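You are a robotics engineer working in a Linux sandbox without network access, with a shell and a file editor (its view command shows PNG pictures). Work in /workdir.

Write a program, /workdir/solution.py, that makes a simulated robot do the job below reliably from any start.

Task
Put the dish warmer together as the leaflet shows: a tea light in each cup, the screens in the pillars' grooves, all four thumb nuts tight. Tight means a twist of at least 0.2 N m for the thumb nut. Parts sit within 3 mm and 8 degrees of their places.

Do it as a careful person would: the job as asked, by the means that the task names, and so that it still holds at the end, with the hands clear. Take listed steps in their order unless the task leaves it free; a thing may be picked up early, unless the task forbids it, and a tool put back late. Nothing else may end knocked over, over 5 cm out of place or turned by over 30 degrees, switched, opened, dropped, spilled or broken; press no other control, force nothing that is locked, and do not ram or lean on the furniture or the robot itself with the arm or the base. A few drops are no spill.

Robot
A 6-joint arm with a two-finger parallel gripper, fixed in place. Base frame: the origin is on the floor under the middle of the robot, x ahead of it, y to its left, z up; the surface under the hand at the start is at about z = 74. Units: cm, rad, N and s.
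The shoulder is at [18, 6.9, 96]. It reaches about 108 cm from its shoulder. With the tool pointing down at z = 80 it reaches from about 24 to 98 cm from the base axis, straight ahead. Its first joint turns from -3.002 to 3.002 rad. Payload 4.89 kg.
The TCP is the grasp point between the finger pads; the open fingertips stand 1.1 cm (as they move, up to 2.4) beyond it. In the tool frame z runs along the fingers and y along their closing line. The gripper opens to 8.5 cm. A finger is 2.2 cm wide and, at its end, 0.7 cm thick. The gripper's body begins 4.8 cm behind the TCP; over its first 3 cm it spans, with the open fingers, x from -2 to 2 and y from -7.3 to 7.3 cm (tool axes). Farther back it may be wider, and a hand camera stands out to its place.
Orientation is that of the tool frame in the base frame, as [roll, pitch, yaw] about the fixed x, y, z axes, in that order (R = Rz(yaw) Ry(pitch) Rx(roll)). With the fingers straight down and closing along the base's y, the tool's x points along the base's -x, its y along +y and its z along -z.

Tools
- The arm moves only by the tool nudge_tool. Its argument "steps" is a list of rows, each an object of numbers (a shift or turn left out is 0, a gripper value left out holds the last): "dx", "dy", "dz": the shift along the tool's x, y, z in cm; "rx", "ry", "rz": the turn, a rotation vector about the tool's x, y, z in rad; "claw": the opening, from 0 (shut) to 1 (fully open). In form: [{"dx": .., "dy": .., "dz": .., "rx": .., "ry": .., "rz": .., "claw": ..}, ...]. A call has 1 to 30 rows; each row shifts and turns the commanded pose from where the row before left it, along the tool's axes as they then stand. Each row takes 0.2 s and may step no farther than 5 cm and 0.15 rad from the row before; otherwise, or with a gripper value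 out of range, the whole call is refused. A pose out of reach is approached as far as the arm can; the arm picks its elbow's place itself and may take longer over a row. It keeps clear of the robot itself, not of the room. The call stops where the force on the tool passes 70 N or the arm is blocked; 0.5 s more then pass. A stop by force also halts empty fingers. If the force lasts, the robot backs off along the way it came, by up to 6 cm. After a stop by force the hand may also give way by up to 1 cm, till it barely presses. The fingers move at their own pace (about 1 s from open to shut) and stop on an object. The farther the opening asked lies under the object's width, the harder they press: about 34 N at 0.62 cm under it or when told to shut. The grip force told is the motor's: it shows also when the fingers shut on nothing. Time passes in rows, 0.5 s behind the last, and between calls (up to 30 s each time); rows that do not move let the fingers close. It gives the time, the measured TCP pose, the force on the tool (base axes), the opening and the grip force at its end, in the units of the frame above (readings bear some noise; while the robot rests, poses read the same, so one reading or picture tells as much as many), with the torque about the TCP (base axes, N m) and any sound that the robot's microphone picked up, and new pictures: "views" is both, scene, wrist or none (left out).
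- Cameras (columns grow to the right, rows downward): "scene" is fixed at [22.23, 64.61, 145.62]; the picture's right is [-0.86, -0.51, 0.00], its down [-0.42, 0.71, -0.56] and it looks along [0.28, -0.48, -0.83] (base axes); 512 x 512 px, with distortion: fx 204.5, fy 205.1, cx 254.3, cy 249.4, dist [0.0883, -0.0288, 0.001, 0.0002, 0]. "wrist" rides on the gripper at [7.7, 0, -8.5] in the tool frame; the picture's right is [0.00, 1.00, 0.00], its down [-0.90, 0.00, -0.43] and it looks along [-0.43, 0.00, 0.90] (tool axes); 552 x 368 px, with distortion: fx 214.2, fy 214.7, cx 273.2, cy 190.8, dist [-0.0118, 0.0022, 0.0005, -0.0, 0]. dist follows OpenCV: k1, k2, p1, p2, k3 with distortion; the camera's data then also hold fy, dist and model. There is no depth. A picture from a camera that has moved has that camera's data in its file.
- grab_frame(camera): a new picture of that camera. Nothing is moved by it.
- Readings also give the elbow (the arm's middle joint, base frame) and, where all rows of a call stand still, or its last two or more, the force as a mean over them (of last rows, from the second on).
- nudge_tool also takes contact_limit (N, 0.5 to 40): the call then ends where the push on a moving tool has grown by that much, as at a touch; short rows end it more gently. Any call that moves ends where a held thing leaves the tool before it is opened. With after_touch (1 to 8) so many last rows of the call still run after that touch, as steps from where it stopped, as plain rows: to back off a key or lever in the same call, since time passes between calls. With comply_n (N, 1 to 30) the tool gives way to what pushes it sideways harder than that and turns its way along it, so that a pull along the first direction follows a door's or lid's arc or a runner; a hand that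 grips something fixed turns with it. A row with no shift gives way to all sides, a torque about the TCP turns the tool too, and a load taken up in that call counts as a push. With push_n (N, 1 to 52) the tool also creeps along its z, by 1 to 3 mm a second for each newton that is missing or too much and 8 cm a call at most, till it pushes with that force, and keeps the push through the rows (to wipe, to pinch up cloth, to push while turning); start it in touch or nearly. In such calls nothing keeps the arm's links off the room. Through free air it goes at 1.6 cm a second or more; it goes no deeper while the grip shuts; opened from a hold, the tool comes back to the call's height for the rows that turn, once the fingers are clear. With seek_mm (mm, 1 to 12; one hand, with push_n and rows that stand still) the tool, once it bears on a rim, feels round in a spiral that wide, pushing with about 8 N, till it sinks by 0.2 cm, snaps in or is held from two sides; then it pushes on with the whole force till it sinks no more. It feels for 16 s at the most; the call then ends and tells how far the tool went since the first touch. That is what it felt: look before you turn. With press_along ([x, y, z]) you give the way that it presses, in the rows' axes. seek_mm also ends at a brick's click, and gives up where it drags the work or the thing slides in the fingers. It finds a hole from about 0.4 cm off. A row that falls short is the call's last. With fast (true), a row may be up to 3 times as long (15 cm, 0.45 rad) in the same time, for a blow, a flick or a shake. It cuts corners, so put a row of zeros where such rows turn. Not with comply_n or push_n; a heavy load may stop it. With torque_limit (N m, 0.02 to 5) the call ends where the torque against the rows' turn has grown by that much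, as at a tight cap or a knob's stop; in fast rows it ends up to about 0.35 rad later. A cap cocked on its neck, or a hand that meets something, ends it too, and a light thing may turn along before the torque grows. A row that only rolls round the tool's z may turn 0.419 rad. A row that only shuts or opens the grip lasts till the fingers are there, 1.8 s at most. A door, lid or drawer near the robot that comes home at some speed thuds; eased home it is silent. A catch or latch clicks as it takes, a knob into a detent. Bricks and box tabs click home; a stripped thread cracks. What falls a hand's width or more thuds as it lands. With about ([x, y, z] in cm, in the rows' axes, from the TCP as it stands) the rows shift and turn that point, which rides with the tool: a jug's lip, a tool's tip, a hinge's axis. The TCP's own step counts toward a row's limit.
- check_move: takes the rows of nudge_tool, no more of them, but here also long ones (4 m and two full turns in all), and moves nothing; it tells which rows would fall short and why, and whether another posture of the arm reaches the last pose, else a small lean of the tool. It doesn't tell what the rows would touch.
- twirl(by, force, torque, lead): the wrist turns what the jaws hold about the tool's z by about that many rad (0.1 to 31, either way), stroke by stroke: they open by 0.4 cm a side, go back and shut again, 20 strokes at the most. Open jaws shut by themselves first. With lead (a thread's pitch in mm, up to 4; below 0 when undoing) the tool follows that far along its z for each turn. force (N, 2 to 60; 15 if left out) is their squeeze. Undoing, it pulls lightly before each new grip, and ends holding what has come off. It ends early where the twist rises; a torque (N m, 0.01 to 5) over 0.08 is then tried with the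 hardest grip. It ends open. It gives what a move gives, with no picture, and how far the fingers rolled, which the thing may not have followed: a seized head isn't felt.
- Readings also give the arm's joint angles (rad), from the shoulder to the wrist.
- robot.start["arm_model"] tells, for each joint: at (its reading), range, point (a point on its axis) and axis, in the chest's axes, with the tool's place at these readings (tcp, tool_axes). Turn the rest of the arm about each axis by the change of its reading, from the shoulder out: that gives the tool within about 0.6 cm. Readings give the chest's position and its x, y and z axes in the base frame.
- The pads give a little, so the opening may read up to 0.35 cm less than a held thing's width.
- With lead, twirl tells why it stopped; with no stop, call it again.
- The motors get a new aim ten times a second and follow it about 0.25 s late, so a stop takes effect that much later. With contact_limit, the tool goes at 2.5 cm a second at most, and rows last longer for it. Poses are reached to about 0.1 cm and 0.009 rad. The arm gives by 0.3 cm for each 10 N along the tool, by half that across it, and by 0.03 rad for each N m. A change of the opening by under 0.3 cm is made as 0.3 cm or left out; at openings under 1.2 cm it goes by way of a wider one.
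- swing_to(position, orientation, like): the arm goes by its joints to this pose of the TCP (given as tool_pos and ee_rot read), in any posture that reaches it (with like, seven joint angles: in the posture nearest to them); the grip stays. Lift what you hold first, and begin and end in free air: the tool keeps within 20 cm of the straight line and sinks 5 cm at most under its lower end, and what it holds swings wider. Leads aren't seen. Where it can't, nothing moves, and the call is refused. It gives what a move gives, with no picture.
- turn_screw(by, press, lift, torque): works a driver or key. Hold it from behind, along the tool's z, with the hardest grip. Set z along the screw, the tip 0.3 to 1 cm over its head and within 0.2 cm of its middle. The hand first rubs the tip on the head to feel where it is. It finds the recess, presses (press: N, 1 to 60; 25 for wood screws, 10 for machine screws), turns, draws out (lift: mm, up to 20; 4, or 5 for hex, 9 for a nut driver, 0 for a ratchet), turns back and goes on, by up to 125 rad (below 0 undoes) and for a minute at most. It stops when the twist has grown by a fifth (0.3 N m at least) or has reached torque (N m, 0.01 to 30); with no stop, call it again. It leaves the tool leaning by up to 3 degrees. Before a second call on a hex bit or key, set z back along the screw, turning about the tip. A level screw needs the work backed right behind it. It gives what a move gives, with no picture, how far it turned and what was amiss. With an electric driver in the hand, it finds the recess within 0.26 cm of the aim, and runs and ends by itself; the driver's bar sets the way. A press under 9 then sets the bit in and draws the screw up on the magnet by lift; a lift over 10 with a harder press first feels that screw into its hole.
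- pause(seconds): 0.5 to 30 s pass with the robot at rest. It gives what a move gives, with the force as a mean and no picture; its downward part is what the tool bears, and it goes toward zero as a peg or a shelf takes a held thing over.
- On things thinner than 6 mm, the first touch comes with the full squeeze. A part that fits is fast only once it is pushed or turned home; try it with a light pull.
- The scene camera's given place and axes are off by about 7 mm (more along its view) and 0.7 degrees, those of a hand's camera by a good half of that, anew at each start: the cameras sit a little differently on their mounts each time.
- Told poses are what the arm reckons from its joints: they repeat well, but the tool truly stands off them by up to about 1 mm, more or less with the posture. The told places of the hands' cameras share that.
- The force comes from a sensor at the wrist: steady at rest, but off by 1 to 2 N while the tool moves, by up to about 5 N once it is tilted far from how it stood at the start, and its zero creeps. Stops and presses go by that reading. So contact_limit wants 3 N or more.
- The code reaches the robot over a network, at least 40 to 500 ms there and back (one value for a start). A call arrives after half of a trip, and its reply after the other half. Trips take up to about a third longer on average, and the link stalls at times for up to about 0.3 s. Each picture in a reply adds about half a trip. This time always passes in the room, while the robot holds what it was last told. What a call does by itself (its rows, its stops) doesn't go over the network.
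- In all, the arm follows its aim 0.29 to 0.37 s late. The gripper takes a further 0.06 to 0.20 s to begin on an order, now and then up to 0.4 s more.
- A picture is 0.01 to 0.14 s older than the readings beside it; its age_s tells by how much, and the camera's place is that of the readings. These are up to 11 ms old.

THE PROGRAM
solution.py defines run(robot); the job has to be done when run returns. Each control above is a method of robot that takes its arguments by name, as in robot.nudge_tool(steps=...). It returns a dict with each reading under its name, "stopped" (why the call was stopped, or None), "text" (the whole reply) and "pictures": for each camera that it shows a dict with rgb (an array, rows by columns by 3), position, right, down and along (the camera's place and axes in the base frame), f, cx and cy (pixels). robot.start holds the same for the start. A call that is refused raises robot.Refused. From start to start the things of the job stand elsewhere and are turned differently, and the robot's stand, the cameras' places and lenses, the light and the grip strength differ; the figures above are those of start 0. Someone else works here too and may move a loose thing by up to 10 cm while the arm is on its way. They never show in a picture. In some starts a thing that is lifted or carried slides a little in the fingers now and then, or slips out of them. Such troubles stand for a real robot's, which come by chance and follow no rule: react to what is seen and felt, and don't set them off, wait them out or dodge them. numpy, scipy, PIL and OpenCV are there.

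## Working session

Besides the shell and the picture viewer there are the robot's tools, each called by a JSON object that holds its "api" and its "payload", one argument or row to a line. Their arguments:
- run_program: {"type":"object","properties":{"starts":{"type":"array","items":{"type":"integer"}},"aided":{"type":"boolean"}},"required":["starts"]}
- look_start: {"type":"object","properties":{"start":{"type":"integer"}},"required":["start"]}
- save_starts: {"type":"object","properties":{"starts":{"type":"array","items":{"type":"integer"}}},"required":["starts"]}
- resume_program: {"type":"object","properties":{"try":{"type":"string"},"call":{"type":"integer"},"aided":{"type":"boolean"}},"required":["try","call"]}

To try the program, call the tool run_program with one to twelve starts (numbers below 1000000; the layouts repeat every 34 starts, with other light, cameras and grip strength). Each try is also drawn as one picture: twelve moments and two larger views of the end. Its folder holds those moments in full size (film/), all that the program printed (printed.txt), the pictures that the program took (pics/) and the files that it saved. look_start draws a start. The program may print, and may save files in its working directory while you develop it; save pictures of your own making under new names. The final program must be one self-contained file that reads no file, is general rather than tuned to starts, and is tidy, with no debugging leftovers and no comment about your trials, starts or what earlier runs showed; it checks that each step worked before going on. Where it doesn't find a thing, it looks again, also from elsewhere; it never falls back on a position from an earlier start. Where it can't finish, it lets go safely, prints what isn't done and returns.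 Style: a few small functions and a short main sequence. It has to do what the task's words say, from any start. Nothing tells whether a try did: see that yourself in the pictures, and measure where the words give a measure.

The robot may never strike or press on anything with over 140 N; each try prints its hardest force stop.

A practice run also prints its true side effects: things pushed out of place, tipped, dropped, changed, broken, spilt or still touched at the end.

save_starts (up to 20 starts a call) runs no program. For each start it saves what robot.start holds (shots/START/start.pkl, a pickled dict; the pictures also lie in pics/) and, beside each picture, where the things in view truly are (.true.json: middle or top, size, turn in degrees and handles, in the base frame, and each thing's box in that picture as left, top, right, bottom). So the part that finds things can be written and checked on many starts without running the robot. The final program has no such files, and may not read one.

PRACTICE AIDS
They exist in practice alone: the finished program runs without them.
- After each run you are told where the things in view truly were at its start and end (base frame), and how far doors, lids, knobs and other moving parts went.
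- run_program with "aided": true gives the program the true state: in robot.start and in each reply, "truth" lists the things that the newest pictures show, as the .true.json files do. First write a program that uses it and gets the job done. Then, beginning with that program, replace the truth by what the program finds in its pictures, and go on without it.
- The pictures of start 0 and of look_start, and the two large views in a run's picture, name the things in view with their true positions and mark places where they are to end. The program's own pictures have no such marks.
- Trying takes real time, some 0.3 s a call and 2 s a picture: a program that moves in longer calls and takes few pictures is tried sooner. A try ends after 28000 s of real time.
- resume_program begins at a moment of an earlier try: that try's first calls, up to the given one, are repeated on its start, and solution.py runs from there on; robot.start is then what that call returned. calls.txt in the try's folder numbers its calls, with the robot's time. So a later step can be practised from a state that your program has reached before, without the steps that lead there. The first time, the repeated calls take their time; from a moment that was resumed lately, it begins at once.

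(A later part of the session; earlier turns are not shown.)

```bash
cd /workdir; cat dev/src/h_job.py; cat dev/hooks.py dev/chaos_screen.py dev/rs.sh dev/k30.py dev/off.py
```

```text
# ---------------------------------------------------------------- putting parts on the base

TRIES, MOST_STEPS = 10, 70


def fit_base(bench, views, span=1.2, turns=(0, -0.04, 0.04)):
    """Finds the base's exact place, and with it that of the parts on it."""
    base, before = bench.base, bench.base.pose
    others = bench.others(base)
    if support(base, views[0], others)[0] < 0.5:
        sweep(base, views[0], level_shifts(base, views[0], span), turns, others)
    fit(base, views, base.pose, (0.15, 0.15, 0, 0, 0, 0.01), others)
    if max(support(base, view, others)[0] for view in views) < 0.5:
        base.pose = before
        raise Trouble("the base is not where it was seen")


def bring(bench, seat, entry):
    """Carries the held part over its seat, and measures both from there."""
    def hover():
        return raised(bench.base.pose @ seat @ inverse(bench.grip), entry + 2.5)
    bench.arm.move(raised(bench.arm.aim, 3), step=1.5)
    height = CARRY_HEIGHT + 4 + hover()[2, 3] - lowest(hover(), bench.boxes(8))
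    views = []
    for tool in (*over(bench, bench.base.middle, yaw_and_lean(hover())[0], height), hover()):
        views.insert(0, bench.travel(tool))
        if bench.held.kind is not SCREEN:
            check_held(bench, views[0])
        fit_base(bench, views)
    bench.arm.dial(hover(), 0.003 if bench.held.kind.large else 0.01)
    return bench.base.pose @ seat


def height_over(bench, goal):
    return (bench.arm.tool @ bench.grip)[2, 3] - goal[2, 3]


def lower(bench, goal, height, touch=None):
    """Shifts the held part to so far over goal, without turning it."""
    arm = bench.arm
    place = goal[:3, 3] + height * UP - (arm.tool @ bench.grip)[:3, 3] + arm.tool[:3, 3]
    return arm.move(shifted(arm.aim, place - arm.aim[:3, 3]), step=1 if touch else 2, touch=touch)


def nearby(goal, steps):
    """Poses round goal, the nearest first, so many steps off in its x, y and yaw."""
    grid = np.unique(np.array(list(itertools.product(range(-2, 3), repeat=3))) * np.sign(steps), axis=0)
    return [goal @ upright(x, y, 0, yaw) for x, y, yaw in np.array(sorted(grid, key=np.linalg.norm)[:33]) * steps]


def aim_at(bench, place, height):
    if bench.held.kind.large:
        bench.arm.dial(raised(place @ inverse(bench.grip), height), 0.003)
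    lower(bench, place, height)


def feel_in(bench, goal, entry, depth, enough=0.27):
    """Tries the part at goal and round it until it sinks by depth, or at least enough, past the height entry."""
    for place in nearby(goal, (0.12, 0.12, 0.007 * bench.held.kind.large)):
        aim_at(bench, place, entry + 0.5)
        if not lower(bench, place, entry - depth, touch=4) or height_over(bench, goal) < entry - enough:
            return place
        lower(bench, place, entry + 0.5)
    raise Trouble(f"the {bench.held.kind.name} does not go into its place")


def press_home(bench, place):
    for force in (5, 8, 12, 12, 12):
        lower(bench, place, -0.5, touch=force)
        if height_over(bench, place) < 0.35:
            return
    raise Trouble(f"the {bench.held.kind.name} sticks {height_over(bench, place):.1f} cm over its seat")


def put_cup(bench, seat):
    press_home(bench, feel_in(bench, bring(bench, seat, RING_HEIGHT), RING_HEIGHT, 0.6))


def put_tea(bench, seat):
    rim_height = 1.5 - CUP_FLOOR
    feel_in(bench, bring(bench, seat, rim_height), rim_height, 0.6)


def put_on_rods(bench, seat):
    entry = ROD_TOP - seat[2, 3]
    press_home(bench, feel_in(bench, bring(bench, seat, entry), entry, 0.8))


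def level_screen(bench, goal):
    """Presses the held screen on the plate between cups and pillars, which sets it level in the fingers."""
    beside = shifted(goal, 1.75 * goal[:3, 1] * np.sign(goal[:3, 1] @ (bench.base.middle - goal[:3, 3])))
    lower(bench, beside, PILLAR_HEIGHT + 2)
    if not lower(bench, beside, -2.2, touch=9) or height_over(bench, goal) > 1.5:
        raise Trouble("the screen does not meet the plate")
    now = bench.arm.tool @ bench.grip
    bench.grip = inverse(bench.arm.tool) @ upright(*now[:2, 3], goal[2, 3], yaw_of(now))
    bench.arm.move(raised(bench.arm.aim, PILLAR_HEIGHT + 0.8), step=2, look=True)
    check_screen(bench, bench.view())


def put_screen(bench, seat):
    """One end alone on a pillar only tilts the screen in the fingers, with a slight push and a twist."""
    goal = bring(bench, seat, PILLAR_HEIGHT)
    level_screen(bench, goal)
    for place in nearby(goal, (0.12, 0.08, 0.006))[:11]:
        aim_at(bench, place, PILLAR_HEIGHT + 0.6)
        idle = bench.arm.load
        blocked = lower(bench, place, PILLAR_HEIGHT - 0.7, touch=4)
        push, twist = np.split(bench.arm.load - idle, 2)
        if not blocked and push[2] + 10 * abs(twist @ goal[:3, 1]) < 2.7:
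            return press_home(bench, place)
        lower(bench, place, PILLAR_HEIGHT + 2)
        level_screen(bench, goal)
    raise Trouble("the screen does not go into its grooves")


def put_nut(bench, seat):
    """Screws the nut down; one that is on its rod already is only gripped anew, over the rod's middle.
    Fingers that slip on it before the first twist is reached try a lesser one."""
    entry = ROD_TOP - seat[2, 3]
    if apart(bench.held.pose, bench.base.pose @ seat) < 0.8:
        bench.arm.fingers(bench.arm.opening + RELEASE_BY)
        bench.arm.move(shifted(bench.arm.aim, (bench.base.pose @ seat - bench.arm.tool)[:3, 3] * (1, 1, 0)))
    else:
        goal = feel_in(bench, bring(bench, seat, entry), entry, 0.8, 0.37)
        if height_over(bench, goal) < 0.5:
            raise Trouble("the thumb nut does not meet the thread")
    bench.release()
    for torque in [0.3] * 6 + [0.24] * 4:
        why = bench.arm.read(bench.robot.twirl(by=20, lead=THREAD_PITCH, torque=torque))["stopped"]
        bench.arm.lose_aim()
        if why and "torque asked" in why:
            return
        if why and "nothing" in why:
            break
    raise Trouble("the thumb nut does not screw down tight")


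def side_views(bench, thing):
    """Clear poses over the thing, turned well away from the hand's present one."""
    yaw = yaw_and_lean(bench.arm.tool)[0]
    height = max(thing.floor + 9.8, TABLE + CARRY_HEIGHT + 3) + 6 * thing.kind.large
    tools = [hand_pose((*thing.middle[:2], height) + 2 * heading(yaw + turn), yaw + turn) for turn in (1.3, -1.3, 2.2, -2.2)]
    tools = [tool for tool in tools if clearance(tool, hand_boxes(FULL_OPENING), bench.cloud()) > 1.5]
    return sorted(tools, key=lambda tool: math.dist(carry(tool, (7.7, 0, 0)), bench.base.middle) + abs(posture(tool)[1]))


def sits_right(bench, thing, seat, views):
    """Measures where on the base the part is, and tells whether that is its seat."""
    fit_base(bench, views)
    thing.pose, others = bench.base.pose @ seat, bench.others(thing)
    if thing.kind is SCREEN:
        doubt = (0, 0.1, 0, 0, 0, 0.01)
    else:
        doubt = (0.2, 0.2, 0.2, 0.04, 0.04, 0.1 * (thing.kind.period > 0))
        sweep(thing, views[-1], level_shifts(thing, views[-1], 0.4), (0,), others)
    fit(thing, views, thing.pose, doubt, others)
    off = inverse(bench.base.pose @ seat) @ thing.pose
    return (max(support(thing, view, others)[0] for view in views) > 0.45
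            and np.linalg.norm(off[:2, 3]) < 0.3 and abs(off[2, 3]) < 0.3 and np.linalg.norm(turn_of(off)) < 0.09)


def check_seat(bench, thing, seat):
    """Looks at a part from two sides. If it is in its seat, notes it as a rider of the base and tells so."""
    thing.pose, first = bench.base.pose @ seat, bench.view()
    bench.things = bench.others(thing) + [thing]
    for tool in side_views(bench, thing) + [bench.arm.aim]:
        if sits_right(bench, thing, seat, [first, bench.travel(tool, FULL_OPENING)]):
            found, play = inverse(bench.base.pose) @ thing.pose, 0.06 if thing.kind is PILLAR else 0.2
            thing.seat = upright(*np.clip(found[:2, 3], seat[:2, 3] - play, seat[:2, 3] + play), seat[2, 3], yaw_of(found))
            thing.pose = bench.base.pose @ thing.seat
            bench.base.riders.append(thing)
            return True
    bench.forget(thing)
    return False


def search_plate(bench, kind, seat):
    """Looks for a missing small part on the base, on the plate and at its seat's height, and takes it off."""
    for turn, floor in itertools.product((0, 1.5), {PLATE_TOP, seat[2, 3]}):
        for tool in over(bench, bench.base.middle, azimuth(bench.base.middle) + turn, 24):
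            spots = spots_on_base(bench, bench.travel(tool, FULL_OPENING), kind, raised(bench.base.pose, floor)[:3, 3], 14)
            for thing in filter(None, (look_down_on(bench, spot) for spot in itertools.islice(spots, 2))):
                return lift_off(bench, thing)


def fell_into_seat(bench, kind, seat):
    """Looks for a missing part on the base, and tells whether it is in place. A nut on its rod, or
    a large part that sits amiss, is noted as loose; other parts are taken off."""
    thing = Thing(kind, raised(bench.base.pose @ seat, 0.4 * (kind is NUT)))
    views = (bench.travel(tool, FULL_OPENING) for tool in side_views(bench, thing)[:2])
    shows = any(coloured(thing, view, bench.things) > 0.4 for view in views)
    if shows and kind is not NUT and check_seat(bench, Thing(kind, thing.pose), seat):
        return True
    if kind is SCREEN:
        any(find_fallen(bench, other.middle, yaw_of(other.pose)) for other in (*bench.of(RACK), bench.base))
    elif shows and kind in (NUT, GRATE):
        bench.things.append(thing)
    elif shows:
        lift_off(bench, look_down_on(bench, thing) or thing)
    elif kind is not GRATE:
        search_plate(bench, kind, seat)
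    return False


def pick_out(bench, kind):
    """The loose parts of this kind, those on the base and the near ones first; looks for one if none is known."""
    if not bench.loose(kind) and not any(bench.loose(kind) for _ in survey(bench)):
        bench.mirages = []
        raise Trouble(f"no {kind.name} was found")
    return sorted(bench.loose(kind), key=lambda thing: (bench.base.gap(thing.middle) > 0, not thing.fallen, math.dist(thing.middle, SHOULDER)))


def take_one(bench, kind, goals):
    """Takes a part of this kind, if need be after setting it right or nearer. Returns the goal that the grip suits."""
    for _ in range(10):
        things = pick_out(bench, kind)
        for thing in things[:1 if bench.base.gap(things[0].middle) == 0 else None]:
            if thing not in bench.things:
                continue
            if kind is SCREEN and thing.fallen:
                goal = take_fallen(bench, thing, goals)
            else:
                goal = take(bench, thing, goals, kind.pinches, SCREEN_LEANS if kind is SCREEN else (0,))
            if goal is not None:
                return goal
        thing = pick_out(bench, kind)[0]
        if kind is GRATE:
            drag(bench, thing, 27, 10, lambda place: math.dist(place[:2, 3], SHOULDER[:2]) < 87)
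        elif kind is not SCREEN:
            fetch(bench, thing)
        elif thing.fallen:
            shove(bench, thing)
    raise Trouble(f"the {kind.name} cannot be gripped")


def install(bench, kind, seat, put):
    if bench.missing(kind) and fell_into_seat(bench, kind, seat):
        return
    seats = [seat @ pose(turn=turn * UP) for turn in np.arange(0, 6.2, kind.period or math.pi / 12)]
    goal, thing = take_one(bench, kind, [bench.base.pose @ seat for seat in seats]), bench.held
    seat = min(seats, key=lambda seat: np.linalg.norm(turn_of(bench.base.pose @ seat @ inverse(goal))))
    put(bench, seat)
    let_go(bench)
    if not check_seat(bench, thing, seat):
        raise Trouble(f"the {kind.name} does not show in its place")


def farthest_rod(base_pose):
    return max(math.dist(carry(base_pose, (*rod, 0))[:2], SHOULDER[:2]) for rod in RODS)


def draw_base_in(bench):
    """Draws the base nearer by its middle cup, so that the hand can stand upright over every rod."""
    drag(bench, bench.base, 7, 22, lambda place: farthest_rod(place) < 88.7)
    fit_base(bench, [bench.view()])


def seats(bench):
    """Every part's seat on the base and the way to put it there, in the order of the leaflet."""
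    for x in RINGS:
        yield CUP, upright(x, 0, PLATE_TOP), put_cup
    for cup in bench.seated(CUP):
        yield TEA, upright(*cup.seat[:2, 3], PLATE_TOP + CUP_FLOOR), put_tea
    for x, y in RODS:
        yield PILLAR, upright(x, y, PLATE_TOP, math.pi * (x > 0)), put_on_rods
    for side in sorted((1, -1), key=lambda side: side * bench.base.pose[:3, 1] @ (SHOULDER - bench.base.middle)):
        one, other = (carry(p.seat, (1.3, 0, 0)) for p in bench.seated(PILLAR) if p.seat[1, 3] * side > 0)
        yield SCREEN, upright(*(one + other) / 2, math.atan((one - other)[1] / (one - other)[0])), put_screen
    yield GRATE, upright(0, 0, PLATE_TOP + PILLAR_HEIGHT), put_on_rods
    for x, y in RODS:
        yield NUT, upright(x, y, PLATE_TOP + PILLAR_HEIGHT + RAIL), put_nut


def next_step(bench):
    if not bench.calibrated:
        return get_bearings,
    for kind, seat, put in seats(bench):
        if all(apart(thing.seat, seat) > 1 for thing in bench.seated(kind)):
            if kind is PILLAR and farthest_rod(bench.base.pose) > 89.3 and not bench.seated(PILLAR):
                return draw_base_in,
            return install, kind, seat, put


def free_hand(bench, trouble):
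    arm, thing = bench.arm, bench.held
    if thing and "left the tool" in str(trouble):
        if thing.kind is not BASE:
            bench.forget(thing)
        bench.release()
        bench.robot.pause(seconds=3)
    if bench.held and thing.kind is not BASE:
        arm.move(raised(arm.aim, max(0.5, TABLE + CARRY_HEIGHT - lowest(arm.aim, bench.boxes(arm.opening)))))
        put_down(bench, thing.home)
    else:
        let_go(bench)


def check_pillars(bench):
    """Gives a pillar up as loose where it has been turned on its rod."""
    for pillar in bench.seated(PILLAR):
        if all(screen.gap(pillar.middle) > 2 for screen in bench.seated(SCREEN)) and not bench.seated(GRATE):
            for tool in over(bench, pillar.middle, azimuth(pillar.middle), 16):
                view, before, others = bench.travel(tool, FULL_OPENING), pillar.pose, bench.others(pillar)
                score = settle(pillar, view, 0.8, np.arange(0, 2 * math.pi, 0.07), others)[0]
                if score > 0.6 and abs(wrap(yaw_of(pillar.pose) - yaw_of(before))) > 0.1:
                    bench.base.riders.remove(pillar)
                    bench.forget(pillar)
                else:
                    pillar.pose = before


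def look_again(bench):
    """Looks from high above at where the hand is, and at the base."""
    look_below(bench)
    if bench.calibrated:
        for tool in over(bench, bench.base.middle, azimuth(bench.base.middle), 27):
            fit_base(bench, [bench.travel(tool, FULL_OPENING)], 11, np.arange(-0.6, 0.6, 0.04))
        check_pillars(bench)


def recover(bench, trouble):
    """Frees the hand and looks round, as often as that takes or is allowed."""
    while bench.troubles < TRIES + 2:
        print(f"Trouble: {trouble}.")
        bench.troubles += 1
        try:
            free_hand(bench, trouble)
            return look_again(bench)
        except (Trouble, bench.robot.Refused) as error:
            trouble = error


def run(robot):
    bench = Bench(robot)
    for _ in range(MOST_STEPS):
        step = next_step(bench)
        if step is None or bench.troubles >= TRIES:
            break
        try:
            step[0](bench, *step[1:])
            bench.troubles = 0
        except (Trouble, robot.Refused) as trouble:
            recover(bench, trouble)
    seated = [thing.kind for thing in bench.things if thing.seat is not None]
    left = [f"{kind.count - seated.count(kind)} x {kind.name}" for kind in KINDS[1:] if seated.count(kind) < kind.count]
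    print("Not in place: " + ", ".join(left) if left else "The dish warmer is put together.")


# ================================================================ development only
import pickle as _pk, time as _time, builtins as _bi, traceback as _tb
class Spy:
    def __init__(s, robot):
        s._r = robot; s.start = robot.start; s.Refused = robot.Refused; s.last = robot.start; s.n = 0; s.log = []; s.bench = None; s.truth = []
        s._keep(robot.start, 'start', {})
    def _keep(s, o, name, kw):
        if 'tool_pos' in o: s.last = o
        if o.get('truth'): s.truth = o['truth']
        e = {k: v for k, v in o.items() if k not in ('pictures', 'arm_model')}; e.update(n=s.n, call=name, kw=kw)
        e['stack'] = [f.name for f in _tb.extract_stack()[:-2] if f.name in globals() and f.name not in ('run', '_run')]
        if o.get('pictures') and 'wrist' in o['pictures']:
            e['pic'] = {k: v for k, v in o['pictures']['wrist'].items() if k != 'rgb'}
            e['state'] = {k: s.last[k] for k in ('tool_pos', 'ee_rot', 'gripper_width', 'clock')}
            e['png'] = cv2.imencode('.png', o['pictures']['wrist']['rgb'])[1]
            if s.bench: e['world'] = world(s.bench)
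        s.log.append(e)
    def __getattr__(s, name):
        f = getattr(s._r, name)
        def call(**kw):
            if s.n > 900: raise SystemError('call cap')
            o = f(**kw); s.n += 1; s._keep(o, name, kw); return o
        return call
def world(b):
    return dict(things=[(t.kind.name, t.pose.copy(), t.seat, t.held) for t in b.things], mount=b.mount, grip=b.grip, homes=[t.home for t in b.things], strayed=[k.name for k in b.strayed])
SPY = None
_LINES = []
def print(*a):
    line = f'[{SPY.n}] ' + ' '.join(map(str, a)); _LINES.append(line)
    if not str(a[0]).startswith(' '): _bi.print(line)
_init = Bench.__init__
def _spy_init(self, robot):
    _init(self, robot); SPY.bench = self
Bench.__init__ = _spy_init
_lower = lower
def lower(bench, goal, height, touch=None):
    r = _lower(bench, goal, height, touch)
    if touch: print('    lower', bench.held.kind.name, round(height, 2), '->', round(height_over(bench, goal), 2), r, bench.arm.reply['contact_force'], bench.arm.reply['ft_torque'])
    return r
_check_held = check_held
def check_held(bench, view):
    g = bench.grip.copy()
    try: _check_held(bench, view)
    finally: print('    held', (bench.grip[:3, 3] - g[:3, 3]).round(2), turn_of(bench.grip @ inverse(g)).round(3), np.round(support(bench.held, view), 2), 'at', bench.grip[:3, 3].round(2))
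_check_screen = check_screen
def check_screen(bench, view):
    g = bench.grip.copy()
    try: _check_screen(bench, view)
    finally: print('    screen', (bench.grip[:3, 3] - g[:3, 3]).round(2), turn_of(bench.grip @ inverse(g)).round(3), np.round(support(bench.held, view), 2), 'at', bench.grip[:3, 3].round(2))
_fetch = fetch
def fetch(bench, thing):
    print('fetch', thing.kind.name, thing.middle.round(1), 'up', thing.pose[2, :3].round(1)); _fetch(bench, thing)
_lift_off = lift_off
def lift_off(bench, thing):
    print('lift_off', thing.kind.name, thing.middle.round(1), 'up', thing.pose[2, :3].round(1)); _lift_off(bench, thing)
_fit_base = fit_base
def fit_base(bench, views, *a):
    g = bench.base.pose.copy()
    try: _fit_base(bench, views, *a)
    finally: d = inverse(g) @ bench.base.pose; print('    base', d[:2, 3].round(2), round(yaw_of(d), 4), np.round(support(bench.base, views[0], bench.others(bench.base)), 2))
_sits = sits_right
def sits_right(bench, thing, seat, views):
    r = _sits(bench, thing, seat, views); off = inverse(bench.base.pose @ seat) @ thing.pose
    print('  seat', thing.kind.name, r, off[:3, 3].round(2), turn_of(off).round(3), round(max(support(thing, v, bench.others(thing))[0] for v in views), 2))
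    return r
_free_hand = free_hand
def free_hand(bench, trouble):
    thing = bench.held; at = bench.arm.tool[:3, 3].copy(); st = SPY.log[-1]['stack']
    try: _free_hand(bench, trouble)
    finally:
        if 'left the tool' in str(trouble) and thing:
            SPY.grab_frame(camera='scene')
            nm = {'cup': 'candle cup', 'pillar': 'grooved pillar', 'screen': 'wind screen', 'grate': 'top grate', 'base': 'warmer base'}.get(thing.kind.name, thing.kind.name)
            T = sorted([t for t in SPY.truth if t['name'] == nm], key=lambda t: math.dist(t['centre'][:2], at[:2]))[:2]
            'test' in str(trouble) or print('DROP', nm, st[-1], 'tool', at.round(1), 'from', thing.home[:2, 3].round(1), 'on base', carry(inverse(bench.base.pose), at).round(1), [(t['centre'], t['tilt']) for t in T[:1]])
def restore(bench, blob):
    import zlib, base64
    w = _pk.loads(zlib.decompress(base64.b64decode(blob))); names = {k.name: k for k in (*KINDS, RACK, LEAFLET)}
    bench.mount, bench.grip, bench.calibrated = w['mount'], w['grip'], True
    bench.seen, bench.bare, bench.white = (w[k].astype(np.float32) / 4 for k in ('seen', 'bare', 'white'))
    for n, p, seat, held in w['things']:
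        t = Thing(names[n], p); t.seat, t.held = seat, held; bench.things.append(t)
        if held: bench.held = t; t.pose = bench.arm.tool @ bench.grip
    for t, p in zip(bench.things, w.get('homes', [])): t.home = p
    bench.strayed = {names[n] for n in w.get('strayed', [])}
    bench.base.riders = [t for t in bench.things if t.seat is not None]
_run = run
def run(robot):
    global SPY
    SPY = Spy(robot); t = _time.process_time()
    try:
        _run(SPY)
    except SystemError: _bi.print('CALL CAP')
    finally:
        b = SPY.bench
        _pk.dump(SPY.log, open('log.pkl', 'wb')); _pk.dump(dict(world(b), seen=b.seen, bare=b.bare, white=b.white), open('state.pkl', 'wb'))
        _bi.print('cpu', round(_time.process_time() - t), 'seated', len(b.base.riders) if b.of(BASE) else 0); open('lines.txt', 'w').write('\n'.join(_LINES) + '\n')

# ---- development only: screens are dropped on purpose
SEED, DROPS, STOP = 0, 2, True
_rng = None; _dropped = {}
def truth(tag):
    if SPY.truth:
        SPY.grab_frame(camera='scene')
        print(tag, [(carry(inverse(SPY.bench.base.pose), t['centre']).round(1).tolist(), t['tilt'], round(math.degrees(wrap(math.radians(t['yaw']) - yaw_of(SPY.bench.base.pose), math.pi)))) for t in SPY.truth if t['name'] == 'wind screen'])
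_bring = bring
def bring(bench, seat, entry):
    global _rng
    if _rng is None: _rng = np.random.default_rng(int(abs(bench.base.middle[0]) * 100) + SEED)
    key = len(bench.base.riders); arm = bench.arm; rng = _rng
    if bench.held.kind is SCREEN and _dropped.get(key, 0) < DROPS:
        _dropped[key] = _dropped.get(key, 0) + 1
        arm.move(raised(arm.aim, 3), step=1.5)
        if _dropped[key] > 1: truth('GOT')
        u = rng.random()
        if u < 0.3: arm.move(shifted(arm.aim, (*rng.uniform(-0.3, 0.3, 2), 0)))
        elif u < 0.5: arm.move(raised(arm.aim, rng.uniform(2, 9)))
        else:
            arm.move(raised(arm.aim, max(0, TABLE + 11 - lowest(arm.aim, bench.boxes(1)))))
            way = straight_way(arm.aim, raised(bench.base.pose @ seat @ inverse(bench.grip), 14), 1)
            arm.move(way[int(rng.uniform(0, 1) * len(way))])
        print('drop from', carry(inverse(bench.base.pose), arm.aim[:3, 3]).round(1))
        arm.fingers(1.0); SPY.pause(seconds=1.5); truth('fell')
        raise Trouble('the held thing left the tool (test)')
    return _bring(bench, seat, entry)
_ff = find_fallen
def find_fallen(bench, *a):
    s = _ff(bench, *a); print('measured', s and (carry(inverse(bench.base.pose), s.middle).round(2), s.up.round(2))); return s
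_lo = lay_out
def lay_out(*a): r = _lo(*a); truth(f"laid {r}"); return r
_sh = shove
def shove(*a): print("shove"); _sh(*a); truth("shoved")
_sc = scoop
def scoop(*a): print('scoop'); _sc(*a)
_ns = next_step
def next_step(bench):
    return None if STOP and bench.calibrated and len(bench.seated(SCREEN)) == 2 else _ns(bench)
#!/bin/sh
# rs.sh run call seed drops
cd /workdir; (echo "def get_bearings(bench):
    restore(bench, BLOB)"; cat dev/chaos_screen.py; echo "SEED, DROPS = $3, $4") > dev/res_screen.py; python3 dev/mkres.py $1 $2 dev/res_screen.py; python3 -c "import solution"
exec(open('/workdir/dev/off.py').read())
for run,ns in (('029_start1',(32,33,34)),('029_start2',(32,33,34)),('029_start3',(76,77,78))):
    b=bench_at(run,ns[-1]); V=[viewof([e for e in b.L if e['n']==n][0],b.mount) for n in ns]
    s=[t for t in b.things if t.kind is SCREEN and t.fallen][0]; b.things.remove(s); t0=time.time()
    sc,t=fit_fallen(s.middle,V,b.things); print(run,round(sc,2),t.middle,t.up,round(time.time()-t0,1))
# offline bench at a logged moment
exec(open('/workdir/dev/lv.py').read().split("if __name__")[0])
class FakeRobot:
    Refused=RuntimeError
def bench_at(run,n):
    d=sorted(glob.glob(f'/workdir/runs/{run}*'))[0]; L=pickle.load(open(d+'/log.pkl','rb')); S=pickle.load(open(d+'/state.pkl','rb'))
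    r=FakeRobot(); r.start=[e for e in L if e['n']<=n and 'tool_pos' in e][-1]; b=Bench(r)
    w=next((e['world'] for e in L if e['n']>n and 'world' in e),S)
    b.things=things_of(w,b.arm.tool); b.mount=w['mount']; b.grip=w['grip']; b.held=next((t for t in b.things if t.held),None)
    b.seen,b.bare,b.white=S['seen'],S['bare'],S['white']; b.strayed={KN[k] for k in w.get('strayed',[])}
    b.base.riders=[t for t in b.things if t.seat is not None]; b.L=L
    return b
```

```bash
cd /workdir; ls runs | tail -30; for s in 48 50 52; do echo == $s; grep -v '^\[[0-9]*\]  ' runs/028*start$s*/lines.txt | head -20; done; echo; grep -h DROP runs/02[5-8]*/lines.txt | cut -c1-170
```

```text
022_start8
022_start9
023_start2
023_start7
024_start2
024_start8
025_start8
025_start9
026_start10
026_start8
027_start10
027_start2
027_start8
028_start47
028_start48
028_start49
028_start50
028_start51
028_start52
028_start53
028_start54
028_start55
028_start56
029_start0
029_start1
029_start2
029_start3
030_start49
031_start49
032_start49
== 48
[454] Trouble: the screen does not go into its grooves.
[470] Trouble: the screen is not where it was seen.
[529] Trouble: no screen was found.
[562] Trouble: no screen was found.
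[595] Trouble: no screen was found.
[628] Trouble: no screen was found.
[661] Trouble: no screen was found.
[694] Trouble: no screen was found.
[727] Trouble: no screen was found.
[760] Trouble: no screen was found.
[793] Trouble: no screen was found.
[826] Trouble: no screen was found.
[832] Not in place: 1 x grate, 1 x screen, 4 x thumb nut
== 50
[134] Trouble: stopped in row 2: the held thing left the tool; the commanded pose is now the measured one.
[138] DROP grooved pillar bring tool [ 71.3 -40.5  82.7] from [ 71.4 -40.4] on base [ -8.2 -12.2   8.7] []
[196] Trouble: stopped in row 2: the held thing left the tool; the commanded pose is now the measured one.
[200] DROP wind screen bring tool [ 82.  -12.6  83.3] from [ 83.4 -14. ] on base [19.  -0.1  9.3] []
[214] Trouble: stopped in row 1: the held thing left the tool; the commanded pose is now the measured one.
[218] DROP wind screen bring tool [ 82.  -12.5  83.5] from [ 83.4 -13.9] on base [19.1  0.   9.5] []
[255] Trouble: the screen is not where it was seen.
[264] Trouble: the screen is not where it was seen.
[277] Trouble: the screen is not where it was seen.
[286] Trouble: the screen cannot be gripped.
[294] Trouble: the screen is not where it was seen.
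[307] Trouble: the screen is not where it was seen.
[316] Trouble: the screen is not where it was seen.
[329] Trouble: the screen is not where it was seen.
[337] Trouble: the screen is not where it was seen.
[350] Trouble: the screen is not where it was seen.
[356] Not in place: 1 x grate, 1 x screen, 4 x thumb nut
== 52
[476] Trouble: the screen does not go into its grooves.
[512] Trouble: the screen does not meet the plate.
[536] Trouble: the screen does not meet the plate.
[560] Trouble: the screen does not meet the plate.
[584] Trouble: the screen does not meet the plate.
[608] Trouble: the screen does not meet the plate.
[636] Trouble: the screen does not meet the plate.
[660] Trouble: the screen does not meet the plate.
[684] Trouble: the screen does not meet the plate.
[710] Trouble: the screen does not meet the plate.
[722] Not in place: 1 x grate, 2 x screen, 4 x thumb nut

[78] DROP tea light ['persist', 'install', 'put_tea', 'bring'] tool [ 27.4 -36.4  87.2] from [ 27.4 -36.5] on base [23.4 27.6 13.2] [([24.0, -39.1, 74.9], 180), ([31.6, -
[148] DROP tea light ['persist', 'install', 'put_tea', 'bring'] tool [ 21.7 -39.9  87.3] from [ 21.7 -40. ] on base [27.5 32.9 13.3] [([20.4, -41.6, 74.9], 180), ([68.7, 
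[327] DROP tea light ['persist', 'install', 'put_tea', 'bring'] tool [ 53.8 -37.   88.7] from [ 53.9 -37. ] on base [-1.3 18.3 14.7] [([59.3, -19.5, 76.6], 0), ([65.6, -2
[383] DROP grooved pillar ['persist', 'install', 'put_on_rods', 'bring'] tool [ 41.1 -37.7  91.3] from [ 40.8 -37.6] on base [10.2 23.7 17.3] [([36.2, -32.2, 75.3], 90), 
[429] DROP grooved pillar ['persist', 'install', 'put_on_rods', 'bring'] tool [ 75.8 -42.9  90.6] from [ 75.7 -43.2] on base [-23.9  15.6  16.6] [([62.7, -53.1, 75.0], 90
[544] DROP grooved pillar ['persist', 'install', 'put_on_rods', 'bring'] tool [ 52.1 -65.1  89.5] from [ 52.1 -65.1] on base [-10.2  45.   15.5] [([46.7, -61.3, 75.3], 90
[663] DROP grooved pillar ['persist', 'install', 'put_on_rods', 'bring'] tool [ 54.7 -63.9  88. ] from [ 54.7 -64. ] on base [-12.3  42.9  14. ] [([64.1, -68.7, 75.0], 90
[73] DROP candle cup ['install', 'put_cup', 'bring', 'bring'] tool [ 63.  -18.8  79.8] from [ 63.  -18.9] on base [ 6.3 19.1  5.8] [([63.1, -19.0, 74.8], 0), ([72.0, -36.
[118] DROP tea light ['persist', 'install', 'put_tea', 'bring'] tool [ 38.7 -47.6  85.8] from [ 38.7 -47.6] on base [-31.1  15.8  11.8] [([39.8, -53.5, 74.9], 180), ([59.
[182] DROP grooved pillar ['persist', 'install', 'put_on_rods', 'bring'] tool [ 55.4 -37.6  91. ] from [ 55.2 -37.8] on base [-12.3  11.1  17. ] [([49.6, -56.8, 75.0], 90
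[212] DROP grooved pillar ['persist', 'install', 'put_on_rods', 'bring'] tool [ 71.9 -56.7  89.3] from [ 71.9 -56.7] on base [-14.  -14.1  15.3] [([76.4, -53.7, 75.0], 90
[259] DROP grooved pillar ['persist', 'install', 'put_on_rods', 'bring'] tool [ 45.5 -45.6  87.8] from [ 45.5 -45.5] on base [-24.9  12.4  13.8] [([49.0, -38.7, 75.0], 90
[415] DROP grooved pillar ['persist', 'install', 'put_on_rods', 'bring'] tool [ 46.4 -46.3  90.5] from [ 46.1 -46. ] on base [-24.9  11.3  16.5] [([60.3, -40.8, 78.3], 18
[30] DROP candle cup ['install', 'put_cup', 'bring', 'bring'] tool [65.8 -1.5 80.8] from [65.8 -1.4] on base [-25.8  -9.7   6.8] [([66.0, -1.6, 74.8], 0), ([85.3, 4.8, 74
[101] DROP tea light ['install', 'put_tea', 'bring'] tool [42.3  1.  85.6] from [42.4  0.9] on base [-27.4  13.8  11.6] [([40.0, 1.4, 75.9], 90), ([53.5, -14.5, 74.9], 0)
[130] DROP tea light ['install', 'put_tea', 'bring'] tool [ 69.4 -17.6  85.3] from [ 69.5 -17.5] on base [-41.  -16.   11.3] [([77.1, -27.6, 74.9], 180), ([40.0, 1.4, 75.
[224] DROP tea light ['fetch', 'fetch', 'put_down', 'put_down'] tool [ 77.  -24.9  82.8] from [ 77.  -27.8] on base [-46.9 -24.8   8.8] [([78.3, -34.4, 74.9], 180), ([59.
[279] DROP grooved pillar ['install', 'put_on_rods', 'bring'] tool [58.   6.2 83.1] from [57.8  6.4] on base [-19.6  -0.7   9.1] [([59.1, 6.4, 77.1], 0), ([63.6, 6.0, 77.
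[291] DROP grooved pillar ['install', 'put_on_rods', 'bring', 'bring'] tool [58.7  6.4 82.7] from [58.8  6.3] on base [-19.3  -1.4   8.7] [([58.9, 6.4, 77.1], 0), ([63.6,
[431] DROP thumb nut ['install', 'put_nut', 'bring'] tool [ 47.1 -15.9  87.8] from [ 47.2 -16. ] on base [-43.2   6.1  13.8] [([37.2, -5.9, 74.7], 0), ([70.5, -11.4, 74.7
[463] DROP thumb nut ['install', 'put_nut', 'bring'] tool [65.2 -8.  86.5] from [65.2 -8.1] on base [-32.3 -10.2  12.5] [([70.5, -11.4, 74.7], 0), ([37.2, -5.9, 74.7], 0)
[504] DROP thumb nut ['install', 'put_nut', 'bring'] tool [47.  -6.8 85.9] from [47.1 -6.9] on base [-34.3   7.9  11.9] [([40.3, 14.0, 74.7], 180), ([68.0, 36.0, 82.6], 0
[63] DROP candle cup ['install', 'put_cup', 'bring', 'bring'] tool [ 53.1 -17.1  81. ] from [ 64.4 -54.9] on base [6.7 0.  7. ] [([53.1, -17.0, 76.0], 0), ([59.3, -19.5, 
[29] DROP candle cup bring tool [63.2  9.8 89.7] from [65.8 -1.4] on base [-15.1  -5.3  15.7] [([62.6, 9.6, 75.4], 163)]
[72] DROP candle cup bring tool [59.2 24.4 85.8] from [85.4  4.8] on base [-1.5  1.3 11.8] [([59.4, 24.9, 76.5], 0)]
[202] DROP tea light bring tool [59.6 19.5 85.9] from [42.4  0.9] on base [-6.1 -0.3 11.9] [([59.3, 19.3, 77.3], 28)]
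[225] DROP tea light bring tool [61.4 27.6 86.1] from [ 53.6 -14.6] on base [ 2.2 -0.5 12.1] [([64.3, 24.0, 76.8], 27)]
[33] DROP candle cup bring tool [ 72.2 -31.3  82.3] from [ 40.3 -31.7] on base [-6.1 -1.2  8.3] [([72.2, -31.4, 76.5], 0)]
[170] DROP candle cup bring tool [ 80.4 -22.8  81.4] from [ 47.2 -15. ] on base [ 5.7 -1.   7.4] [([80.4, -22.2, 76.4], 12)]
[208] DROP tea light bring tool [ 70.9 -30.9  82.3] from [ 55.2 -34.5] on base [-6.8  0.   8.3] [([70.9, -31.0, 76.6], 0)]
[228] DROP tea light bring tool [ 77.5 -26.8  82.9] from [ 74.  -44.4] on base [ 0.8 -1.7  8.9] [([77.4, -26.7, 77.6], 0)]
[457] DROP grooved pillar bring tool [ 79.9 -14.   91.3] from [ 34.7 -38. ] on base [11.5  5.5 17.3] [([79.7, -14.4, 78.3], 0)]
[476] DROP grooved pillar bring tool [ 87.4 -22.   91.4] from [ 62.7 -45.3] on base [11.2 -5.4 17.4] [([85.1, -19.6, 76.2], 90)]
[67] DROP candle cup bring tool [ 59.4 -19.4  84.2] from [ 37.7 -62. ] on base [-0.  -0.1 10.2] [([59.4, -19.5, 76.0], 0)]
[86] DROP candle cup bring tool [ 53.1 -17.1  81.1] from [ 64.4 -54.9] on base [6.7 0.1 7.1] [([53.0, -16.9, 76.0], 0)]
[101] DROP tea light bring tool [ 27.4 -36.4  88. ] from [ 27.3 -36.5] on base [23.5 27.5 14. ] [([30.2, -38.0, 74.9], 0)]
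[118] DROP tea light bring tool [ 65.7 -22.   82.8] from [ 30.2 -38.1] on base [-6.8 -0.   8.8] [([65.8, -22.1, 76.6], 0)]
[153] DROP tea light bring tool [ 53.  -17.   82.3] from [ 75.1 -32.2] on base [6.8 0.  8.3] [([53.0, -16.9, 76.6], 0)]
[209] DROP grooved pillar bring tool [ 67.9 -28.8  91.3] from [ 75.8 -43.3] on base [-11.4   5.5  17.3] [([67.7, -28.8, 78.3], 0)]
[241] DROP grooved pillar bring tool [ 72.  -18.7  91.5] from [ 16.  -48.9] on base [-11.5  -5.5  17.5] [([71.8, -18.6, 78.3], 0)]
[348] DROP thumb nut bring tool [ 46.8 -20.4  88.5] from [ 44.  -46.2] on base [11.4  5.5 14.5] [([60.8, -47.1, 74.7], 0)]
[360] DROP thumb nut bring tool [ 47.  -20.5  87.8] from [ 46.6 -20.4] on base [11.1  5.4 13.8] [([60.8, -47.1, 74.7], 0)]
[423] DROP thumb nut bring tool [ 40.2 -54.   87.9] from [ 40.1 -54. ] on base [ 4.7 39.3 13.9] [([47.6, -52.0, 74.7], 0)]
[1017] DROP thumb nut bring tool [ 45.1 -68.9  86.4] from [ 45.1 -69. ] on base [-5.5 51.2 12.3] [([44.5, -68.8, 84.3], 17)]
[1434] DROP thumb nut put_down tool [ 31.3 -67.6  81.4] from [ 32.3 -68. ] on base [ 7.8 55.2  7.4] [([29.6, -76.9, 74.7], 180)]
[138] DROP grooved pillar bring tool [ 71.3 -40.5  82.7] from [ 71.4 -40.4] on base [ -8.2 -12.2   8.7] []
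[200] DROP wind screen bring tool [ 82.  -12.6  83.3] from [ 83.4 -14. ] on base [19.  -0.1  9.3] []
[218] DROP wind screen bring tool [ 82.  -12.5  83.5] from [ 83.4 -13.9] on base [19.1  0.   9.5] []
[180] DROP grooved pillar bring tool [ 40.9 -26.1  90.7] from [ 40.9 -26.1] on base [-24.8  28.9  16.7] []
[258] DROP top grate bring tool [58.2 67.6 88. ] from [58.1 67.6] on base [39.6  4.6 14. ] []
```

```bash
cd /workdir; cat dev/lv.py; cat dev/build.sh; cat dev/mkres.py; cat dev/chaos.py; grep -v '^\[[0-9]*\]  ' runs/032*/lines.txt
```

```text
# lv.py run cols scale [crop] n... : pictures with the believed things drawn in
exec(open('/workdir/dev/dv.py').read())
KN={k.name:k for k in (*KINDS,RACK,LEAFLET)}
def things_of(w,T=None):
    out=[]
    for n,p,seat,held in w['things']:
        t=Thing(KN[n],T@w['grip'] if held and T is not None else p); t.seat=seat; t.held=held; out.append(t)
    return out
if __name__=='__main__':
    run,cols,sc=sys.argv[1],int(sys.argv[2]),float(sys.argv[3]); L=loadlog(run); P=[e for e in L if 'png' in e]; ims=[]; box=(0,0,552,368)
    final=pickle.load(open(sorted(glob.glob(f'/workdir/runs/{run}*'))[0]+'/state.pkl','rb'))
    for a in sys.argv[4:]:
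        if ',' in a: box=tuple(map(int,a.split(','))); continue
        lo,hi=map(int,(a.split('-')*2)[:2])
        for i,e in enumerate(P):
            if lo<=e['n']<=hi:
                w=P[i+1]['world'] if i+1<len(P) else final; v=viewof(e,w['mount']); T=[t for t in things_of(w,v.tool) if t.kind in KINDS]
                im=cv2.resize(v.picture['rgb'][box[1]:box[3],box[0]:box[2],::-1],None,fx=sc,fy=sc,interpolation=cv2.INTER_CUBIC if sc>1 else cv2.INTER_AREA)
                for t in T:
                    for p in v.project(v.edges(t,[o for o in T if o is not t])[0]) if len(v.edges(t,[o for o in T if o is not t])[0]) else []: cv2.circle(im,tuple(((p-box[:2]+.5)*sc-.5).round().astype(int).tolist()),1 if sc>2 else 0,(0,255,0),-1)
                cv2.putText(im,f"{e['n']} {e['stack'][-3] if len(e['stack'])>2 else ''} {(e['stack'] or [''])[-1]}",(5,18),0,0.55,(0,0,255),2); ims.append(im)
    tile(ims,cols)
#!/bin/sh
cd /workdir; cat dev/src/*.py dev/hooks.py > solution.py; python -c "import solution"; rm -rf __pycache__
# mkres.py run call [extra.py]: solution.py that goes on from the world as believed at the first picture after that call
import sys,pickle,glob,zlib,base64,numpy as np,os
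d=sorted(glob.glob(f'/workdir/runs/{sys.argv[1]}*'))[0]; n=int(sys.argv[2])
L=pickle.load(open(d+'/log.pkl','rb')); S=pickle.load(open(d+'/state.pkl','rb'))
w=dict(next((e['world'] for e in L if e['n']>n and 'world' in e),S))
prev=[e['world'] for e in L if e['n']<=n and 'world' in e][-1]
if any(t[3] for t in prev['things']) and not any(t[3] for t in w['things']): w=dict(prev)
for k in ('seen','bare','white'): w[k]=np.minimum(S[k]*4,255).astype(np.uint8)
blob=base64.b64encode(zlib.compress(pickle.dumps(w))).decode()
os.system('/workdir/dev/build.sh')
extra=open(sys.argv[3]).read() if len(sys.argv)>3 else '''
def get_bearings(bench):
    restore(bench, BLOB)
'''
open('/workdir/solution.py','a').write(f'\nBLOB = {blob!r}\n'+extra)

# ---- development only: parts are dropped on purpose, to exercise the recovery
CHAOS = {'thumb nut': 0.8}
LATE = {'cup': 0.7, 'tea light': 0.7, 'pillar': 0.4, 'screen': 0.5, 'grate': 0.5, 'thumb nut': 0.3}
SEED = 0
_rng = None; _dropped = set()
_bring = bring
def bring(bench, seat, entry):
    global _rng
    if _rng is None: _rng = np.random.default_rng(int(abs(bench.base.middle[0]) * 100) + SEED)
    key = (bench.held.kind.name, len(bench.base.riders)); arm = bench.arm
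    if key not in _dropped and _rng.random() < CHAOS.get(key[0], 0):
        _dropped.add(key); yaw = yaw_and_lean(arm.aim)[0]
        arm.move(raised(arm.aim, 3), step=1.5)
        for _ in range(20):
            tilt = _rng.uniform(-1, 1) * (0.25 if bench.held.kind.large else 0.7)
            t = hand_pose(arm.aim[:3, 3] + _rng.uniform(5, 9) * UP, yaw, tilt * heading(yaw))
            if clearance(t, bench.boxes(arm.opening), bench.cloud()) > 0.5: break
        arm.move(t); arm.fingers(arm.opening + 0.8)
        raise Trouble('the held thing left the tool (test)')
    goal = _bring(bench, seat, entry)
    if key not in _dropped and _rng.random() < LATE.get(key[0], 0):
        _dropped.add(key)
        if key[0] in ('cup', 'tea light') and _rng.random() < 0.6: arm.move(shifted(arm.aim, (*_rng.uniform(-2, 2, 2), _rng.uniform(0, 5))))
        arm.fingers(arm.opening + 0.8)
        raise Trouble('the held thing left the tool (late test)')
    _dropped.add(key)
    return goal
_put_down = put_down
def put_down(bench, goal):
    k = bench.held.kind; _put_down(bench, goal)
    nm = {'cup': 'candle cup', 'pillar': 'grooved pillar', 'screen': 'wind screen', 'grate': 'top grate'}.get(k.name, k.name)
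    T = sorted([t for t in SPY.truth if t['name'] == nm], key=lambda t: math.dist(t['centre'][:2], goal[:2, 3]))[:1]
    print('put down', k.name, carry(goal, k.middle).round(1), 'tilt', round(math.degrees(math.acos(np.clip(goal[2, 2], -1, 1)))), [(t['centre'], t['tilt']) for t in T])
[7] drop from [ 15.1 -17.2   9.2]
[10] fell [([18.9, -21.3, 2.9], 0, 66), ([14.3, -19.1, 2.9], 0, 66)]
[10] Trouble: the held thing left the tool (test).
[27] measured (array([ 14.38, -19.03,   2.91]), array([0., 0., 1.]))
[33] GOT [([18.9, -21.3, 2.9], 0, 66), ([14.3, -19.1, 5.9], 0, 65)]
[35] drop from [ 2.7 -6.  20.6]
[38] fell [([18.9, -21.3, 2.9], 0, 66), ([-0.9, -6.2, 3.5], 0, 4)]
[38] Trouble: the held thing left the tool (test).
[53] measured None
[56] measured (array([-0.81, -7.28,  3.45]), array([0.04, 0.44, 0.9 ]))
[59] measured (array([-0.39, -7.14,  3.85]), array([-0.  ,  0.44,  0.9 ]))
[59] scoop
[88] drop from [ 19.7 -19.4  17.9]
[91] fell [([18.9, -21.1, 2.9], 0, 66), ([-0.0, -5.4, 3.5], 0, 0)]
[91] Trouble: the held thing left the tool (test).
[105] measured (array([ 20.28, -21.69,   3.49]), array([-0.  ,  0.63,  0.78]))
[108] measured (array([ 18.98, -21.13,   2.82]), array([0., 0., 1.]))
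[108] scoop
[115] GOT [([19.0, -21.2, 7.4], 0, 66), ([-0.0, -5.4, 3.5], 0, 0)]
[117] drop from [ 0.6  2.5 20.4]
[120] fell [([3.2, 3.0, 2.7], 51, -3), ([-0.0, -5.4, 3.5], 0, 0)]
[120] Trouble: the held thing left the tool (test).
[134] measured None
[137] measured (array([1.66, 5.22, 0.75]), array([-0. ,  1. ,  0.1]))
[140] measured (array([3.27, 3.04, 2.8 ]), array([0.  , 0.75, 0.66]))
[143] Trouble: the fingers met something over the screen.
[152] measured (array([3.27, 3.01, 2.77]), array([-0.01,  0.74,  0.67]))
[156] Trouble: the fingers met something over the screen.
[165] measured (array([3.29, 3.02, 2.76]), array([-0.01,  0.74,  0.67]))
[169] Trouble: the fingers met something over the screen.
[178] measured (array([3.29, 3.03, 2.81]), array([-0.01,  0.74,  0.67]))
[182] Trouble: the fingers met something over the screen.
[191] measured (array([2.25, 5.25, 0.62]), array([0.  , 0.98, 0.19]))
[192] laid False [([3.2, 3.0, 2.7], 52, -3), ([-0.1, -5.4, 3.5], 0, 0)]
[192] shove
[197] shoved [([3.2, 3.0, 2.7], 52, -3), ([-0.1, -5.4, 3.5], 0, 0)]
[200] measured (array([3.22, 2.93, 2.69]), array([-0.  ,  0.77,  0.64]))
[201] laid False [([3.2, 3.0, 2.7], 52, -3), ([-0.1, -5.4, 3.5], 0, 0)]
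[201] shove
[206] shoved [([3.2, 3.0, 2.7], 52, -3), ([-0.1, -5.4, 3.5], 0, 0)]
[209] measured (array([3.23, 3.02, 2.7 ]), array([-0.01,  0.75,  0.66]))
[213] Trouble: the fingers met something over the screen.
[222] measured (array([3.25, 3.03, 2.78]), array([-0.01,  0.75,  0.66]))
[229] Trouble: the looks at the screen do not agree.
[238] measured (array([3.26, 3.03, 2.78]), array([-0.01,  0.74,  0.67]))
[242] Trouble: the fingers met something over the screen.
[251] measured (array([2.78, 5.23, 0.73]), array([0.  , 1.  , 0.09]))
[252] laid False [([3.2, 3.0, 2.7], 52, -3), ([-0.1, -5.4, 3.5], 0, 0)]
[252] shove
[257] shoved [([3.2, 3.0, 2.7], 52, -3), ([-0.1, -5.4, 3.5], 0, 0)]
[260] measured (array([3.25, 3.06, 2.82]), array([-0.  ,  0.75,  0.67]))
[263] Trouble: the fingers met something over the screen.
[269] Not in place: 1 x grate, 1 x screen, 4 x thumb nut
```

```bash
cd /workdir; cat dev/dv.py; python3 dev/lv.py 032 3 1.0 54-56 135-137 189-191
```

```text
import sys,pickle,glob,time,math
import numpy as np,cv2
np.set_printoptions(precision=3,suppress=True,linewidth=170)
for _f in sorted(glob.glob('/workdir/dev/src/[a-z]_*.py')): exec(compile(open(_f).read(),_f,'exec'))
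NAMES={'candle cup':CUP,'tea light':TEA,'grooved pillar':PILLAR,'wind screen':SCREEN,'top grate':GRATE,'thumb nut':NUT,'warmer base':BASE}
def loadlog(run):
    return pickle.load(open(sorted(glob.glob(f'/workdir/runs/{run}*'))[0]+'/log.pkl','rb'))
def toolof(s): return pose(s['tool_pos'],Rotation.from_euler('xyz',s['ee_rot']).as_rotvec())
def viewof(e,mount=np.eye(4)):
    p=dict(e['pic'],rgb=cv2.imdecode(e['png'],1)); v=View(p,toolof(e['state']),e['state']['gripper_width'],mount); v.e=e; return v
def tthing(t):
    k=NAMES[t['name']]; p=upright(t['centre'][0],t['centre'][1],t['foot_top_z'][0],math.radians(t['yaw']))
    return Thing(k,p@pose((-0.35,0,0)) if k is PILLAR else p)
def draw(v,things,sc=3,pad=14,box=None,others=()):
    uv=[v.project(v.edges(t,others)[0]) for t in things]; uv=np.vstack(uv+[np.zeros((0,2))]); h,w=v.clear.shape
    if box is None:
        if len(uv)==0: box=(0,0,w,h)
        else: box=(*np.clip(uv.min(0)-pad,0,[w-2,h-2]).astype(int),*np.clip(uv.max(0)+pad,2,[w,h]).astype(int))
    x0,y0,x1,y1=box
    im=cv2.resize(v.picture['rgb'][y0:y1,x0:x1,::-1],None,fx=sc,fy=sc,interpolation=cv2.INTER_CUBIC)
    for p in uv: cv2.circle(im,tuple(((p-[x0,y0]+.5)*sc-.5).round().astype(int).tolist()),1 if sc>2 else 0,(0,255,0),-1)
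    return im
def tile(ims,cols,out='/workdir/dev/out/a.jpg'):
    rows=[]
    for r in range(0,len(ims),cols):
        h=max(i.shape[0] for i in ims[r:r+cols]); rows.append(np.hstack([cv2.copyMakeBorder(i,0,h-i.shape[0]+2,0,2,0) for i in ims[r:r+cols]]))
    w=max(r.shape[1] for r in rows)
    cv2.imwrite(out,np.vstack([cv2.copyMakeBorder(r,0,0,0,w-r.shape[1],0) for r in rows]),[1,92])
```

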